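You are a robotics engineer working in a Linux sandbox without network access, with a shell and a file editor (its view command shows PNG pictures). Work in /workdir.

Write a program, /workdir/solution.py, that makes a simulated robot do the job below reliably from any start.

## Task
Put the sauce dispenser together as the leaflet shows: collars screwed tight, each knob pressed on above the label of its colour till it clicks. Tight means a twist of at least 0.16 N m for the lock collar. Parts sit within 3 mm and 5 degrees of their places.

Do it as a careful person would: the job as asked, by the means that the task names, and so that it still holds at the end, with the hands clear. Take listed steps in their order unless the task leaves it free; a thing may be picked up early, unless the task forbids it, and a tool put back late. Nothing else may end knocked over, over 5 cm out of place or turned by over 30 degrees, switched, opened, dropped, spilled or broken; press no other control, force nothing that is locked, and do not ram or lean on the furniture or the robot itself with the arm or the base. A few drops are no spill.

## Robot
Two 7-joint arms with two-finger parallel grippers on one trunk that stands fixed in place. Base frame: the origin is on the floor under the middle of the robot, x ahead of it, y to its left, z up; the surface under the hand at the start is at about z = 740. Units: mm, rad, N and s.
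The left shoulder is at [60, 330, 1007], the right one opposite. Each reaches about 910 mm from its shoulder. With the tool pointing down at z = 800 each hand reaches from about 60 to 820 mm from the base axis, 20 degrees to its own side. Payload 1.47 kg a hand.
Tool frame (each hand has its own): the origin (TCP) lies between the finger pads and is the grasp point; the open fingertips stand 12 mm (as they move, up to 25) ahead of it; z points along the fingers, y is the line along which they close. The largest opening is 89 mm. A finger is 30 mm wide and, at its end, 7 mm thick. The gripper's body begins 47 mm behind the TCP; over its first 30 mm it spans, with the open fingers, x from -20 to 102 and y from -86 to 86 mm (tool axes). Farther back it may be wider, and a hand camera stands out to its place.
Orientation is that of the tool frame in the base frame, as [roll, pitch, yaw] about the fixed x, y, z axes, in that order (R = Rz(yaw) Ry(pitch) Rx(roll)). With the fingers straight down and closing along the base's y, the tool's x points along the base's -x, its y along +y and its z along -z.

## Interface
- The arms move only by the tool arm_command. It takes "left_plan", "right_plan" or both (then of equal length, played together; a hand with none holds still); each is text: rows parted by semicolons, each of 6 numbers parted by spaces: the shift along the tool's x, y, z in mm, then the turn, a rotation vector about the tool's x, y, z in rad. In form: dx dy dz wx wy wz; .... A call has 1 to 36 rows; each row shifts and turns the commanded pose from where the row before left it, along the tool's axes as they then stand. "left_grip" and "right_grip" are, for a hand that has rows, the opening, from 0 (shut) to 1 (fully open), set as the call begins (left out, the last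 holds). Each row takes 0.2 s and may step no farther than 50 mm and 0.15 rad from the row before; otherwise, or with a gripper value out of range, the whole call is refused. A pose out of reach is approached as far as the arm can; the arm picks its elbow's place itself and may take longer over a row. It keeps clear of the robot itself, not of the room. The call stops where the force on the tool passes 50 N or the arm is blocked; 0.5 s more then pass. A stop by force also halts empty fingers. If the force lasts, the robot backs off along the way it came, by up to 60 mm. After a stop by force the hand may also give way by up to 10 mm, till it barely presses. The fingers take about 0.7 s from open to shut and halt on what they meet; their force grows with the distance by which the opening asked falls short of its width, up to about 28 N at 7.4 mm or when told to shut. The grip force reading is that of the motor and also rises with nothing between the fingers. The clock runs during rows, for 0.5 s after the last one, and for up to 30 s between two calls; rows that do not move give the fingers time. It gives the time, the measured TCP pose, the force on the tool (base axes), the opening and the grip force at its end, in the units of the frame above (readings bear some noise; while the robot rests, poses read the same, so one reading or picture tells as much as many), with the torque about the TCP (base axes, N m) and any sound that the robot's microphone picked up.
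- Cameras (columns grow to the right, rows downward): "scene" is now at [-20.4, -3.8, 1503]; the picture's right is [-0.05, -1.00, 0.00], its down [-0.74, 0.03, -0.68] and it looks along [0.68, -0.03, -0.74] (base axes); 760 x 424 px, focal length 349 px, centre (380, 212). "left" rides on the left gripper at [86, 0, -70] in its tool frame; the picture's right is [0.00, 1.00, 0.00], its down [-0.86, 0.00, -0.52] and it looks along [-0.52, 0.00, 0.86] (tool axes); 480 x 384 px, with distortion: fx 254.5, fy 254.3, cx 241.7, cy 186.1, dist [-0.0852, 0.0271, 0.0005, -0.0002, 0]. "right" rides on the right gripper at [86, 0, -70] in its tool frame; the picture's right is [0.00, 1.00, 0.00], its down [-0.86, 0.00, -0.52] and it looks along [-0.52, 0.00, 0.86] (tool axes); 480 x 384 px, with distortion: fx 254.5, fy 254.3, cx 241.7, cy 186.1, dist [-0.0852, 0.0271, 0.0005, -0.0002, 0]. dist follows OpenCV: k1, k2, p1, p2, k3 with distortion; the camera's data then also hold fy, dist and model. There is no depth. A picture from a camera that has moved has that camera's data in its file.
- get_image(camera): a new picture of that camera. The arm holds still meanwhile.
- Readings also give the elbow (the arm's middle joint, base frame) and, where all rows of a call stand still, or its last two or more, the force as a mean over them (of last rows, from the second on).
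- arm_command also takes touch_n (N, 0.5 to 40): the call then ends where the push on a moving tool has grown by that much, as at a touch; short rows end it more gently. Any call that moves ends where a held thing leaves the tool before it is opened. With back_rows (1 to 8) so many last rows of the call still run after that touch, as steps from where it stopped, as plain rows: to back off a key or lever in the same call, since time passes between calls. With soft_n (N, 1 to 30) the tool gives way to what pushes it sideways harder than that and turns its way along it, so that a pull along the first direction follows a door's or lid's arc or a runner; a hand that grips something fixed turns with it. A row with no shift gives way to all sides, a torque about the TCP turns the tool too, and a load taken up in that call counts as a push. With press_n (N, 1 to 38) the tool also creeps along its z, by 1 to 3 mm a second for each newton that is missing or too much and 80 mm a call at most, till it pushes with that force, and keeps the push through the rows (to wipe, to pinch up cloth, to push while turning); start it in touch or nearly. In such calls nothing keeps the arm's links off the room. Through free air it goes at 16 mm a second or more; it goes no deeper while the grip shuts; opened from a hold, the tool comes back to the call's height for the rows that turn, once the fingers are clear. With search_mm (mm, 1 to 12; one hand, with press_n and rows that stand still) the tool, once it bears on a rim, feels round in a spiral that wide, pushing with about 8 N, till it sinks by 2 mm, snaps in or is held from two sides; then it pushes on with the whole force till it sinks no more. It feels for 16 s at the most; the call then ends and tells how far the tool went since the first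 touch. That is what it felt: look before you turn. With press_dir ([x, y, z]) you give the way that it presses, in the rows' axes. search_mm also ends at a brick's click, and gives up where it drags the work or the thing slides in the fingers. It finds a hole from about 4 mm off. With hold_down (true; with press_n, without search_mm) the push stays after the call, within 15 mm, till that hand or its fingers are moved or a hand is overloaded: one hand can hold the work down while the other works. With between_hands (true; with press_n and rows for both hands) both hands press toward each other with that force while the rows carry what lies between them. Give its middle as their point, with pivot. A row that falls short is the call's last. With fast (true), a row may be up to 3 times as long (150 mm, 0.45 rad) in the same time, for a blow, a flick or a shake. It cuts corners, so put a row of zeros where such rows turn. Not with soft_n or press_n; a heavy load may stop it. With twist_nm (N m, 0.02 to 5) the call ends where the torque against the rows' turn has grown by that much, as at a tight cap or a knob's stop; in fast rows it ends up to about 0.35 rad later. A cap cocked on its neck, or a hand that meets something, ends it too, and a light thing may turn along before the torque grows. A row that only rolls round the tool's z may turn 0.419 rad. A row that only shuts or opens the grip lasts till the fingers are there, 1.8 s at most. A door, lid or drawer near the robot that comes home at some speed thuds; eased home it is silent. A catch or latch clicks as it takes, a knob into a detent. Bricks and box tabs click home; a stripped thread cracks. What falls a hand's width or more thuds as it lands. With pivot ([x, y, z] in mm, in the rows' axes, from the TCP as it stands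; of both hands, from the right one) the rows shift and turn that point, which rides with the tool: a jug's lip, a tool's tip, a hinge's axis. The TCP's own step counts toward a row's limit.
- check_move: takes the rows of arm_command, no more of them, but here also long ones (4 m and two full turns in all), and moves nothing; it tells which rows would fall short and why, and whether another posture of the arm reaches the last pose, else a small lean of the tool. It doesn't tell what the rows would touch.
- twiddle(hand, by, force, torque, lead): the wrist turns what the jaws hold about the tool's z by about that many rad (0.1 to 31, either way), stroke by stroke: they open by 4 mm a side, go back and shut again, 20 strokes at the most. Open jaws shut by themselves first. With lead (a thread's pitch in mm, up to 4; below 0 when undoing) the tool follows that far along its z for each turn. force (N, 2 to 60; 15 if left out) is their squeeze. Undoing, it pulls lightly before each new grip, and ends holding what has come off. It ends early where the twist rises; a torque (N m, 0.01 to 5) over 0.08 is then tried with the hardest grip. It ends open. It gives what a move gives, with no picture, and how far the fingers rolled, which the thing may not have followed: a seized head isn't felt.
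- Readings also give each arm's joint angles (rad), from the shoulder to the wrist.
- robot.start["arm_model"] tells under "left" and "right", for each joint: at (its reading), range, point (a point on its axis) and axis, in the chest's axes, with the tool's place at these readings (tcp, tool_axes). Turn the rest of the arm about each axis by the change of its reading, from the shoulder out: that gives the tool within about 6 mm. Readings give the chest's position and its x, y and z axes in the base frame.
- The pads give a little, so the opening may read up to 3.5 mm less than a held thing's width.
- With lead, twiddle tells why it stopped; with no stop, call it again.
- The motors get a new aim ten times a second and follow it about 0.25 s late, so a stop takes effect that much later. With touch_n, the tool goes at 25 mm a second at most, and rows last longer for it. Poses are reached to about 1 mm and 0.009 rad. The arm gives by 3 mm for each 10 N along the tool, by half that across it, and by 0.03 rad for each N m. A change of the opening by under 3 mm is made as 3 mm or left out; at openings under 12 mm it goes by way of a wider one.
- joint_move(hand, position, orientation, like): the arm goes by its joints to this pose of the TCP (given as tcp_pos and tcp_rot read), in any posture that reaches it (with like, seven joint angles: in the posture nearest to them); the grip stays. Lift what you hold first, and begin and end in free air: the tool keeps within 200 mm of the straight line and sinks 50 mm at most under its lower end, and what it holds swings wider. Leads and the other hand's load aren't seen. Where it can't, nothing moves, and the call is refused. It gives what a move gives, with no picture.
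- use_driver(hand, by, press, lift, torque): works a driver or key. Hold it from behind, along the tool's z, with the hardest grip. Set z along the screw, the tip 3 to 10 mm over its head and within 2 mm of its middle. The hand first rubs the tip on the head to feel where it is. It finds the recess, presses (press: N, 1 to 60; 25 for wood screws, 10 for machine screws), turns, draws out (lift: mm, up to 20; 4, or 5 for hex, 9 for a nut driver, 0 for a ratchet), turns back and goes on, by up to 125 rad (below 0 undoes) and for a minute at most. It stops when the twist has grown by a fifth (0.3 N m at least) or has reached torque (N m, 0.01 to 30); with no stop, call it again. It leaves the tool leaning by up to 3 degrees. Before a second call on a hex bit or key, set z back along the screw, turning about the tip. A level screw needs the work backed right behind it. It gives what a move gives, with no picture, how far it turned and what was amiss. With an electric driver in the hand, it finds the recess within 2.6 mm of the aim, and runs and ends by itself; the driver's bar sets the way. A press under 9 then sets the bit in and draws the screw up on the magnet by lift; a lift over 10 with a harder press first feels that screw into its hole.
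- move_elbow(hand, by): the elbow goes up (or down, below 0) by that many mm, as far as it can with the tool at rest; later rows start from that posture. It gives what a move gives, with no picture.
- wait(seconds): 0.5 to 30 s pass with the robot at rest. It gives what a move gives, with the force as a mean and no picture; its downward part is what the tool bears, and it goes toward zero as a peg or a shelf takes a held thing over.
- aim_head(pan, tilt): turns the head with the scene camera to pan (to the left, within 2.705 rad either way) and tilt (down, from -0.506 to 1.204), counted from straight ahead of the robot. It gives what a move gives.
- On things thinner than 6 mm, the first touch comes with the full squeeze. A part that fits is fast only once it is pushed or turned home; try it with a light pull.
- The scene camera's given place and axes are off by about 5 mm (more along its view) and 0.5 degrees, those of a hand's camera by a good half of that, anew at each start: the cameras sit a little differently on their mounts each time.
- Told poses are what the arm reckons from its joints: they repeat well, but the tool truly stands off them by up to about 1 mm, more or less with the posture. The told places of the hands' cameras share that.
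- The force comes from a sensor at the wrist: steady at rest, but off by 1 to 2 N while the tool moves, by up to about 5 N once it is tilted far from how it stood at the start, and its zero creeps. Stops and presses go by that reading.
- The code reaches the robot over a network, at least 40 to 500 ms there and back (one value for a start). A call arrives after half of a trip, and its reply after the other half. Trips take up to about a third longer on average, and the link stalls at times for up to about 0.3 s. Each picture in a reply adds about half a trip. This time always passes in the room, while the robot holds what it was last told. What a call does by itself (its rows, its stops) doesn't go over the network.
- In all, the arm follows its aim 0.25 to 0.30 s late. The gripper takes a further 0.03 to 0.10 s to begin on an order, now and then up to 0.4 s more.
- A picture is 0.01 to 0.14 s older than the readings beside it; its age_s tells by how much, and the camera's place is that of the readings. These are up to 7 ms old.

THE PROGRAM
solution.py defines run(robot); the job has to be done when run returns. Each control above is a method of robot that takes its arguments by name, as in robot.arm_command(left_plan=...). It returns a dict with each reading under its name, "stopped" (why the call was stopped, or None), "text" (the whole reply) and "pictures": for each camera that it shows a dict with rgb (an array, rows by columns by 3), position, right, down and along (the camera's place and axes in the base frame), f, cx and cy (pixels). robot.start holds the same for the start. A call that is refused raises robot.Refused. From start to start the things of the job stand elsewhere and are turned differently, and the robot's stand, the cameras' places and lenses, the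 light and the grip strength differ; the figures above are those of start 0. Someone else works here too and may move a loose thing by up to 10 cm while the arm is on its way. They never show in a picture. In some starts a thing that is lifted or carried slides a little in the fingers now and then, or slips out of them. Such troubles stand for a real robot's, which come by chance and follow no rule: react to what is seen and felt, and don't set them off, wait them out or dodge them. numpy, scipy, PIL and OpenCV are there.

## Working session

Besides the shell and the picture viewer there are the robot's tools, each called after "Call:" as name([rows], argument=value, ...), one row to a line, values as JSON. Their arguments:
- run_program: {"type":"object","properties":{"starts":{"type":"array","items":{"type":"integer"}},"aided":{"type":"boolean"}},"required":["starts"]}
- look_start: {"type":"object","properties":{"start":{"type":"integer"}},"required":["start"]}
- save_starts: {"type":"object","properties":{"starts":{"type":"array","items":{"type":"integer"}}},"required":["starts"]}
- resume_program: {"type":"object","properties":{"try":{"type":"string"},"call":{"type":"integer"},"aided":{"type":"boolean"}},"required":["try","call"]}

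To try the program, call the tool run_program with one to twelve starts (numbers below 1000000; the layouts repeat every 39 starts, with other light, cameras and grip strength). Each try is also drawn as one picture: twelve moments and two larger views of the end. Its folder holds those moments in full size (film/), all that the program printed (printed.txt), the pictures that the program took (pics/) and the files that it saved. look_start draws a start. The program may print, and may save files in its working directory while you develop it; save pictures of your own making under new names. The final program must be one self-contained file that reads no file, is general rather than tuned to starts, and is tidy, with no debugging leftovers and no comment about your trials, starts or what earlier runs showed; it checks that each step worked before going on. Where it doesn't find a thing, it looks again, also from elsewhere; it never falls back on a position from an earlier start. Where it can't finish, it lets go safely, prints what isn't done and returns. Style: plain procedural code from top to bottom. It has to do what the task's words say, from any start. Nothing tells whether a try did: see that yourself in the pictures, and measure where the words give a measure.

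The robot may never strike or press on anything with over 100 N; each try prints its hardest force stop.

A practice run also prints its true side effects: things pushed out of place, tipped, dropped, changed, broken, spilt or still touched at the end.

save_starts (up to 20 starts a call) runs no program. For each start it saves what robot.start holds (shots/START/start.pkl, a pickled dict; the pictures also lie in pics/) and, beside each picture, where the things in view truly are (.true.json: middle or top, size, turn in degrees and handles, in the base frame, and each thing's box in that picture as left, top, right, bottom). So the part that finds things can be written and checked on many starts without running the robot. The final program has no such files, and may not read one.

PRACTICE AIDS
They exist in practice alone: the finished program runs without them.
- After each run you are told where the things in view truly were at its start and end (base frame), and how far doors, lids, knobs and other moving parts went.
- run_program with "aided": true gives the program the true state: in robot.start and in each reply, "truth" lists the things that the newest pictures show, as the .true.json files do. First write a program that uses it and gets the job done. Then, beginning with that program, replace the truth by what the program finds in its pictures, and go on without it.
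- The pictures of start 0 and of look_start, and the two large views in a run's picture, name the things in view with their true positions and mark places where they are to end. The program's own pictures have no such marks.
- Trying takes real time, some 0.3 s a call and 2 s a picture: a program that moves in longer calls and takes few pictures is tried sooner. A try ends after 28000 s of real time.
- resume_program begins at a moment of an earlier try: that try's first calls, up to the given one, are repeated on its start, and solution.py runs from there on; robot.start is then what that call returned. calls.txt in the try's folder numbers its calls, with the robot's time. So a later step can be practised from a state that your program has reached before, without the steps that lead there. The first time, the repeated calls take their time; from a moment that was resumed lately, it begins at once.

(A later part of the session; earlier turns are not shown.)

```bash
cd /workdir; ls; wc -l src/*.py; cat tools/build.sh tools/drops.py tools/devtail.py
```

```text
__pycache__
pics
runs
shots
solution.py
src
start0
tools
   56 src/a_head.py
   75 src/b_geom.py
  109 src/c_models.py
  140 src/d_see.py
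  364 src/e_find.py
  293 src/f_move.py
  832 src/g_task.py
 1869 total
#!/bin/sh
cd /workdir; cat src/*.py > solution.py
[ "$1" = final ] || cat tools/devtail.py $2 >> solution.py
python3 -m py_compile solution.py && wc -l solution.py

# ---- dev only: open the gripper on the way to test the recovery
_DROPS={}
_approach1=approach
def approach(hand,kind):
    if not _DROPS:
        _DROPS['rng']=rng=np.random.default_rng(int(abs(JOB['robot'].start['left_tcp_pos'][0])*10+abs(JOB['robot'].start['right_tcp_pos'][1])*1000))
        for k in rng.choice(STEPS,3,replace=False,p=np.array([.6,1,1,1,1,1,1])/6.6): _DROPS[str(rng.choice(list(SIDE))),str(k)]=rng.uniform(0.05,1.15)
        _say('PLANNED',{k:round(v,2) for k,v in _DROPS.items() if k!='rng'})
    share=_DROPS.pop((hand,kind),None)
    if share is not None:
        gate=GATES[kind][0];make_way(hand)
        rows=rows_through(hand,stops_to(hand,tool_over(hand,gate,plan_insertion(hand,kind),35 if gate[0]=='plunger' else 24)),36)
        n=max(1,int(min(share,1)*len(rows)));play(hand,rows[:n])
        _say('DROP',hand,kind,'%.2f'%share,_r(held_pose(hand)[:3,3]))
        command('arm_command',**{hand+'_plan':'0 0 0 0 0 0',hand+'_grip':(PARTS[kind]['width']+14)/88.9})
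        if kind=='lid': command('wait',seconds=0.5)
        command('arm_command',**{hand+'_plan':'0 0 0 0 0 0',hand+'_grip':0.0})
    return _approach1(hand,kind)


# ======== development logging (not part of the final program)
import pickle as _pk, traceback as _tb, time as _tm
_LOG=[];_LINES=[];_TRUTH=[None]
_KIND={'sauce dispenser':'body','spout lid':'lid','pump barrel':'barrel','valve ball':'ball','pump spring':'spring','pump plunger':'plunger','lock collar':'collar','red pump knob':'knob','yellow pump knob':'knob'}
def _say(*a):
    _LINES.append('%6.1f #%d '%(JOB['reading']['t'],_N[0])+' '.join(str(x) for x in a))
_N=[0]
def _r(v,n=1): return np.round(np.asarray(v,float),n).tolist()
class _Robot:
    def __init__(s,r): s.r=r;s.start=r.start;s.Refused=r.Refused
    def __getattr__(s,name):
        def f(**kw):
            out=getattr(s.r,name)(**kw);_N[0]+=1
            e={'n':_N[0],'call':name,'args':kw,'reply':{k:v for k,v in out.items() if k not in('pictures','text')}}
            if name=='get_image':
                h=kw['camera'];e['pic']={k:v for k,v in out['pictures'][h].items() if k!='rgb'};e['tool']=tool_of(h);e['width']=reading(h,'width');e['hand']=h;e['stage']=list(_STAGE)
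                e['held']=dict(JOB['held'][h]) if h in JOB['held'] else None;e['things']=dict(JOB['things']);_TRUTH[0]=out.get('truth')
            if name=='check_move' and 'every row' not in out['text']: _say('CHECK',out['text'][:200])
            if out.get('stopped') and 'as much as was asked' not in out['stopped']: _say('STOP',out['stopped'][:160])
            if out.get('heard'): _say('HEARD',out['heard'])
            if 'search_mm' in kw: _say('SPIRAL',out['text'][:300])
            _LOG.append(e);return out
        return f
_STAGE=[]
def _err(kind,pose):
    best=None
    for t in _TRUTH[0] or []:
        if _KIND.get(t['name'])==kind:
            y=np.radians(t.get('yaw',0));c=np.array(t['centre'],float)
            mine=place(pose,{'lid':(0,-14,32.5),'body':(0,0,44)}.get(kind,(0,0,PARTS.get(kind,{}).get('height',0)/2)))
            d=mine-c
            if best is None or np.linalg.norm(d)<best[0]: best=(np.linalg.norm(d),'err %s yaw %.1f tilt %.1f/%s'%(_r(d),np.degrees(wrap(yaw_of(pose)-y,np.pi/2 if kind=='barrel' else 2*np.pi)) if kind in('lid','body','barrel') else 0,np.degrees(np.arccos(np.clip(pose[2,2],-1,1))),t.get('tilt')))
    return best[1] if best else ''
def _wrap(name,after=None):
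    f=globals()[name]
    def g(*a,**k):
        _STAGE.append((name,)+tuple(x for x in a if isinstance(x,str)))
        try: out=f(*a,**k)
        except Trouble as t:
            if not hasattr(t,'said'): t.said=1;_say('TROUBLE in',_STAGE[-1],t)
            raise
        finally: _STAGE.pop()
        if after: after(out,*a)
        return out
    globals()[name]=g
def _h(h): return 'F %s T %s w %s'%(_r(reading(h,'wrist_force')),_r(reading(h,'torque'),2),reading(h,'width'))
_Q=[0]
_fit0=fit
def fit(*a,**k):
    pose,q=_fit0(*a,**k);_Q[0]=q
    return pose,q
_wrap('plan_grasp',lambda o,h,k:_say('GRASP',h,k,*([_r(pose_numbers(h,o[0]),2),'tw %.2f open %.0f'%(twist_of(h,o[0]),o[1])] if o else ['none'])))
_wrap('feel_down',lambda o,h,*a:_say('  feel','touched' if o else 'free','foot %s'%_r(held_pose(h)[:3,3]) if h in JOB['held'] else 'z %.1f'%tool_of(h)[2,3],_h(h)))
_wrap('plan_slide',lambda o:_say('SLIDE',o))
_wrap('plan_set_down',lambda o,h:_say('SETDOWN',h,_r(pose_numbers(h,o[0]),2),o[1]))
_wrap('measure_loose',lambda o,k,p,v:_say('  loose',k,'q %.2f'%_Q[0],*([_r(middle_of(k,o)),_err(k,o)] if o is not None else ['none'])))
_wrap('measure_held',lambda o,h,v,s:_say('  held',JOB['held'][h]['kind'],'q %.2f'%_Q[0],_err(JOB['held'][h]['kind'],held_pose(h))))
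_wrap('measure_seated',lambda o,h,k,*a:_say('  seated',k,'q %.2f'%o[1],_r(o[0][:3,3]),_err(k,o[0])) if _STAGE[-1][0]!='bore_contrast' else 0)
_wrap('measure_body',lambda o,h:_say('  body q %.2f'%_Q[0],_err('body',JOB['things']['','body'])))
_wrap('bore_contrast',lambda o,h,k,v:_say('  bore',k,'%.3f'%o))
_wrap('screw_collar',lambda o,h:_say('  screwed %.2f'%JOB['turned']))
_wrap('tighten',lambda o,h:_say('  tighten',o,_h(h)))
_wrap('check_seat',lambda o,h,k:_say('  check_seat',h,k,o))
_wrap('search_for',lambda o,k:_say('SEARCHED',k,o,*([_r(middle_of(k[1],JOB['things'][k])),_err(k[1],JOB['things'][k])] if o else [])))
_wrap('inspect',lambda o,k,s,v:_say('  inspect',k,_r(s),o is not None))
_wrap('find_everything',lambda o,v:_say('FOUND',o,'missing',[(h,k) for h in SIDE for k in STEPS if (h,k) not in JOB['things']]))
_wrap('take_posture',lambda o,h,*a:_say('POSTURE',h,bool(o),_r(reading(h,'joint angles'),2)) if _N[0]>3 else 0)
_wrap('install',lambda o,h,k:_say('DONE' if o else 'FAILED',h,k))
for _n in ('measure_target','pick_up','insert','press_knob','look_into_well','find_labels','slide_body','let_go','set_down','pass_gate','approach','measure_from_above'): _wrap(_n)
_run0=run
def run(robot):
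    t0=_tm.time()
    try: _run0(_Robot(robot))
    except Exception: _LINES.append(_tb.format_exc());print("CRASH",_tb.format_exc().splitlines()[-1])
    finally:
        open('log.txt','w').write('\n'.join(_LINES));_pk.dump({'log':_LOG,'mount':JOB['mount']},open('log.pkl','wb'))
        print('done %d of 14, %d calls, sim %.0f s, real %.0f s'%(len(JOB['done']),_N[0],JOB['reading']['t'],_tm.time()-t0))
```

```bash
cd /workdir; cat src/a_head.py src/b_geom.py src/c_models.py
```

```text
"""Assemble the two-well sauce dispenser as its leaflet shows.

Each arm builds the pump whose knob lies on its side. Parts are found and measured by matching the outlines of
simple solid models to the hand cameras' pictures. Units are mm, rad and N; poses are 4 x 4 matrices.
"""
import cv2
import numpy as np
from scipy.spatial.transform import Rotation

SIDE = {"left": 1, "right": -1}
OTHER = {"left": "right", "right": "left"}
TABLE = 740.0
STEPS = ("lid", "barrel", "ball", "spring", "plunger", "collar", "knob")

# width: the opening that the jaws read on the part. tips: heights over its foot at which the fingertips may be.
# seat: the height of its foot over the table when it is in place. rest: that height when the hand lets go of it.
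PARTS = {
    "lid": {"width": 11.9, "height": 65, "tips": (26,), "seat": 80, "rest": 80},
    "barrel": {"width": 32.8, "height": 110, "tips": (90, 93), "seat": 17, "rest": 17},
    "ball": {"width": 15.5, "height": 16, "tips": (2, 4, 5.5), "seat": 25, "rest": 129},
    "spring": {"width": 23.8, "height": 40, "tips": (22, 26), "seat": 47, "rest": 109},
    "plunger": {"width": 11.9, "height": 95, "tips": (62, 68), "seat": 87, "rest": 87},
    "collar": {"width": 43.5, "height": 17, "tips": (2, 5, 7.5), "seat": 115, "rest": 121},
    "knob": {"width": 35.6, "height": 23, "tips": (3, 6, 8), "seat": 172, "rest": 174},
}

# The narrow places that each part passes on its way down: the thing that it meets there, how high the part's foot
# then is over that thing's foot, the play to each side, and the step by which a part that sticks there is turned.
GATES = {
    "lid": [("body", 88, 1.2, 0.006)],
    "barrel": [("lid", 12, 0.8, 0), ("lid", -51, 1.0, 0.035)],
    "ball": [("barrel", 110, 5, 0)],
    "spring": [("barrel", 110, 1.2, 0)],
    "plunger": [("barrel", 110, 0.8, 0)],
    "collar": [("plunger", 95, 1.2, 0), ("barrel", 110, 0.7, 0)],
    "knob": [("plunger", 95, 0.9, 0)],
}

# The collar's thread: how far it leads for each radian, and by how much it turns till it is tight.
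THREAD_LEAD = 3.0 / (2 * np.pi)
THREAD_TURN = 4 * np.pi

# The ways in which a part may rest: how far it is tipped, and how high its foot then is over the floor.
UPRIGHT = (0.0, 0.0)
ON_SIDE = {"barrel": (1.524, 16.8), "spring": (np.pi / 2, 12), "plunger": (1.657, 13.8),
           "collar": (np.pi / 2, 22.1), "knob": (1.7, 17.7)}
UPSIDE_DOWN = {"collar": (np.pi, 17), "knob": (np.pi, 22)}
# Where along its axis a fallen part may be gripped.
FALLEN_GRIPS = {"barrel": (55, 44, 98), "spring": (22, 28), "plunger": (48, 62), "collar": (8.5,), "knob": (9.5,)}

# What is known at the moment: the robot, its last reading, the cameras' mounts and where the things are.
JOB = {}


class Trouble(Exception):
    """A step did not go as planned."""


# ---------------------------------------------------------------- geometry

def frame(position, yaw=0.0):
    pose = np.eye(4)
    pose[:3, :3] = Rotation.from_euler("z", yaw).as_matrix()
    pose[:3, 3] = position
    return pose


def motion(step):
    """The pose of a shift (first three numbers) and a rotation vector (last three)."""
    pose = np.eye(4)
    pose[:3, :3] = Rotation.from_rotvec(step[3:]).as_matrix()
    pose[:3, 3] = step[:3]
    return pose


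def step_between(a, b):
    change = np.linalg.inv(a) @ b
    return np.r_[change[:3, 3], Rotation.from_matrix(change[:3, :3]).as_rotvec()]


def place(pose, points):
    return np.asarray(points, float) @ pose[:3, :3].T + pose[:3, 3]


def unit(vectors):
    return vectors / (np.linalg.norm(vectors, axis=-1, keepdims=True) + 1e-9)


def yaw_of(pose):
    return np.arctan2(pose[1, 0], pose[0, 0])


def tilt_of(pose):
    return np.arccos(np.clip(pose[2, 2], -1, 1))


def is_lying(pose):
    return abs(pose[2, 2]) < 0.5


def raised(pose, by):
    return frame((0, 0, by)) @ pose


def at_height(pose, z):
    return raised(pose, z - pose[2, 3])


def wrap(angle, period=2 * np.pi):
    return (angle + period / 2) % period - period / 2


def distance_to(solids, points):
    """Signed distance to the nearest of some cylinders (r, z0, z1) and boxes (x0, x1, y0, y1, z0, z1)."""
    x, y, z = np.moveaxis(points, -1, 0)
    nearest = np.full(x.shape, 1e3)
    for solid in solids:
        if len(solid) == 3:
            gaps = [np.hypot(x, y) - solid[0]]
        else:
            gaps = [np.maximum(solid[0] - x, x - solid[1]), np.maximum(solid[2] - y, y - solid[3])]
        gaps = np.array(gaps + [np.maximum(solid[-2] - z, z - solid[-1])])
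        outside = np.sqrt((np.maximum(gaps, 0) ** 2).sum(0))
        nearest = np.minimum(nearest, outside + np.minimum(gaps.max(0), 0))
    return nearest


def box_points(box, spacing=1e3):
    """Points all over a box; with no spacing, its corners."""
    axes = [np.linspace(a, b, 1 + int(np.ceil(abs(b - a) / spacing))) for a, b in np.reshape(box, (3, 2))]
    return np.stack(np.meshgrid(*axes), -1).reshape(-1, 3)


# ---------------------------------------------------------------- models
# An edge is a list of rows: point, tangent, thickness. With a thickness it is the middle line of a round rod of
# that radius, and shows as the two sides of the rod. Every part has its origin under its foot and z up.

def ring(radius, z, thickness=0.0, spacing=1.5):
    a = np.linspace(0, 2 * np.pi, max(16, int(2 * np.pi * radius / spacing)), endpoint=False)
    flat = np.zeros_like(a)
    return np.c_[radius * np.cos(a), radius * np.sin(a), flat + z, -np.sin(a), np.cos(a), flat, flat + thickness]


def line(a, b, thickness=0.0, spacing=2.0):
    a, b = np.array(a, float), np.array(b, float)
    count = max(2, int(np.linalg.norm(b - a) / spacing))
    points = a + (b - a) * ((np.arange(count) + 0.5) / count)[:, None]
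    return np.c_[points, np.tile(np.r_[unit(b - a), thickness], (count, 1))]


def rectangle(x0, x1, y0, y1, z, corner=1.0, thickness=0.0, spacing=2.0):
    sides = [line((x0 + corner, y, z), (x1 - corner, y, z), thickness, spacing) for y in (y0, y1)]
    ends = [line((x, y0 + corner, z), (x, y1 - corner, z), thickness, spacing) for x in (x0, x1)]
    return np.vstack(sides + ends)


def rod(radius, z0, z1, spacing=2.0):
    return line((0, 0, z0), (0, 0, z1), radius, spacing)


def model(edges, solids):
    return {"edges": np.vstack(edges), "solids": solids}


MODELS = {
    "body": model([rectangle(3.1, 118.4, -67.7, 67.7, 86.2, 12, 1.5, 4),
                   rectangle(-118.4, -3.1, -67.7, 67.7, 86.2, 12, 1.5, 4)], [(-120, 120, -70, 70, 0, 84)]),
    "tray": model([rectangle(-109.4, 109.4, -139.4, 139.4, 8.5, 14, 0, 5)], []),
    "lid": model([rectangle(-58, 58, -70, 70, 12, 3, 0, 3), ring(17, 12),
                  rectangle(21.5, 25.5, -20, 20, 24), rectangle(-25.5, -21.5, -20, 20, 24),
                  line((0, -52, 15), (0, -52, 46), 5.8)],
                 [(-58, 58, -70, 70, 0, 12), (21.5, 25.5, -20, 20, 12, 24), (-25.5, -21.5, -20, 20, 12, 24)]),
    "barrel": model([ring(16.8, 110), ring(13.5, 110), rod(16.75, 84, 108), rod(16.75, 2, 72), ring(16.75, 0),
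                     rectangle(-20.3, 20.3, -20.3, 20.3, 82, spacing=1), rectangle(-20.3, 20.3, -20.3, 20.3, 75)],
                    [(16.6, 0, 110), (-20.3, 20.3, -20.3, 20.3, 75, 82)]),
    "ball": model([ring(0, 8, 7.8)], []),
    "spring": model([ring(10.9, 38.5, 1.1), ring(10.9, 1.5, 1.1), rod(12, 2, 38)], [(10, 0, 38)]),
    "plunger": model([ring(12.75, 0), ring(12.75, 13), rod(12.75, 0, 13), rod(5.95, 14, 92), ring(4.85, 95, spacing=1)],
                     [(12.75, 0, 13), (5.9, 13, 92)]),
    "collar": model([ring(22.1, 0.3), ring(22.1, 17), rod(22.1, 0, 17), ring(6.9, 17)], [(22.1, 0.3, 17)]),
    "knob": model([ring(17.8, 0), rod(17.8, 0, 17), ring(15.8, 17.3, 1.9)], [(17.8, 0, 17.3), (15.5, 17, 21)]),
    "spout": model([line((0, -52, 12), (0, -52, 48), 5.5), line((0, -62, 58.5), (0, -86, 58.5), 5.5),
                    line((0, -62, 58.5), (0, -86, 58.5), 3.4)], []),
    "coils": model([ring(10.9, z, 1.0) for z in np.linspace(1.5, 38.5, 9)] + [rod(12, 2, 38)], [(9, 0, 40)]),
    "stem": model([rod(5.95, 48, 92), ring(4.85, 95, spacing=1)], [(5.9, 13, 92)]),
}

# What shows only when a part lies upside down.
UNDERSIDES = {"collar": model([ring(17.2, 0.3)], []), "knob": model([ring(6.2, 0)], [])}

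# What the hand has to keep clear of, where that is more than the model's solids.
HULLS = {
    "body": [(-121, 121, -71, 71, 0, 88)],
    "tray": [(-110, -105, -140, 140, 0, 9), (105, 110, -140, 140, 0, 9),
             (-110, 110, -140, -135, 0, 9), (-110, 110, 135, 140, 0, 9)],
    "lid": MODELS["lid"]["solids"] + [(-6, 6, -98, -46, 0, 65)],
    "barrel": [(17, 0, 110), (-20, 20, -20, 20, 0, 82)],
    "ball": [(8, 0, 16)],
    "spring": [(12, 0, 40)],
    "knob": [(18, 0, 23)],
}
TRAY_FLOOR = 4.0
# The holder rings on a tray: how far inward and how far ahead of its middle, radius and height.
HOLDERS = {"barrel": (71, 90, 21, 26), "plunger": (71, 15, 17, 14), "ball": (30, -105, 8, 8)}


def fingertip(width):
    """How far the fingertips stand ahead of the TCP at an opening."""
    return np.sqrt(55 ** 2 - (width / 2 - 9) ** 2) - 30.04


def hand_boxes(width):
    """The gripper as boxes in the tool frame: first the fingers, then links, body, camera and wrist."""
    half, tip = width / 2, fingertip(width)
    elbow_y, elbow_z = np.interp(width, (0, 26, 53, 89), (52, 66, 76, 89)), tip - 59 - 0.15 * width
    finger = [(-16, 16, half, half + 7, tip - 43, tip), (-8, 8, half + 7, half + 13, tip - 45, tip - 10)]
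    links = [(-15, 15, half + 6, half + 24, tip - 65, tip - 36), (-9, 9, half + 20, elbow_y, -75, elbow_z + 6)]
    mirrored = [(x0, x1, -y1, -y0, z0, z1) for x0, x1, y0, y1, z0, z1 in finger + links]
    rest = [(-24, 24, -55, 55, -80, -47), (-40, 40, -52, 52, -170, -80), (40, 113, -18, 18, -105, -62),
            (-65, 65, -65, 65, -310, -170)]
    return finger + mirrored[:2] + links + mirrored[2:] + rest


def hand_points(width):
    boxes = hand_boxes(width)
    return np.vstack([box_points(box, spacing) for box, spacing in zip(boxes, [7] * 4 + [15] * 7 + [35])])


FINGER_EDGES = [((14.3, 2.5, -0.6), (14.3, 6.0, -0.6)), ((11, 0.2, -2.2), (-11, 0.2, -2.2)),
                ((-14.2, 0.2, -5), (-14.2, 0.2, -34)), ((16.1, 7.1, -3), (16.1, 7.1, -9)),
                ((8.1, 14.1, -14), (8.1, 14.1, -29)), ((-15.2, 3.5, -41), (-15.2, 6, -41))]


def finger_model(width):
    edges = []
    for side in (1, -1):
        for ends in FINGER_EDGES:
            a, b = (np.array(ends) + (0, width / 2, fingertip(width))) * (1, side, 1)
            edges.append(line(a, b, spacing=1.0))
    return model(edges, [])
```

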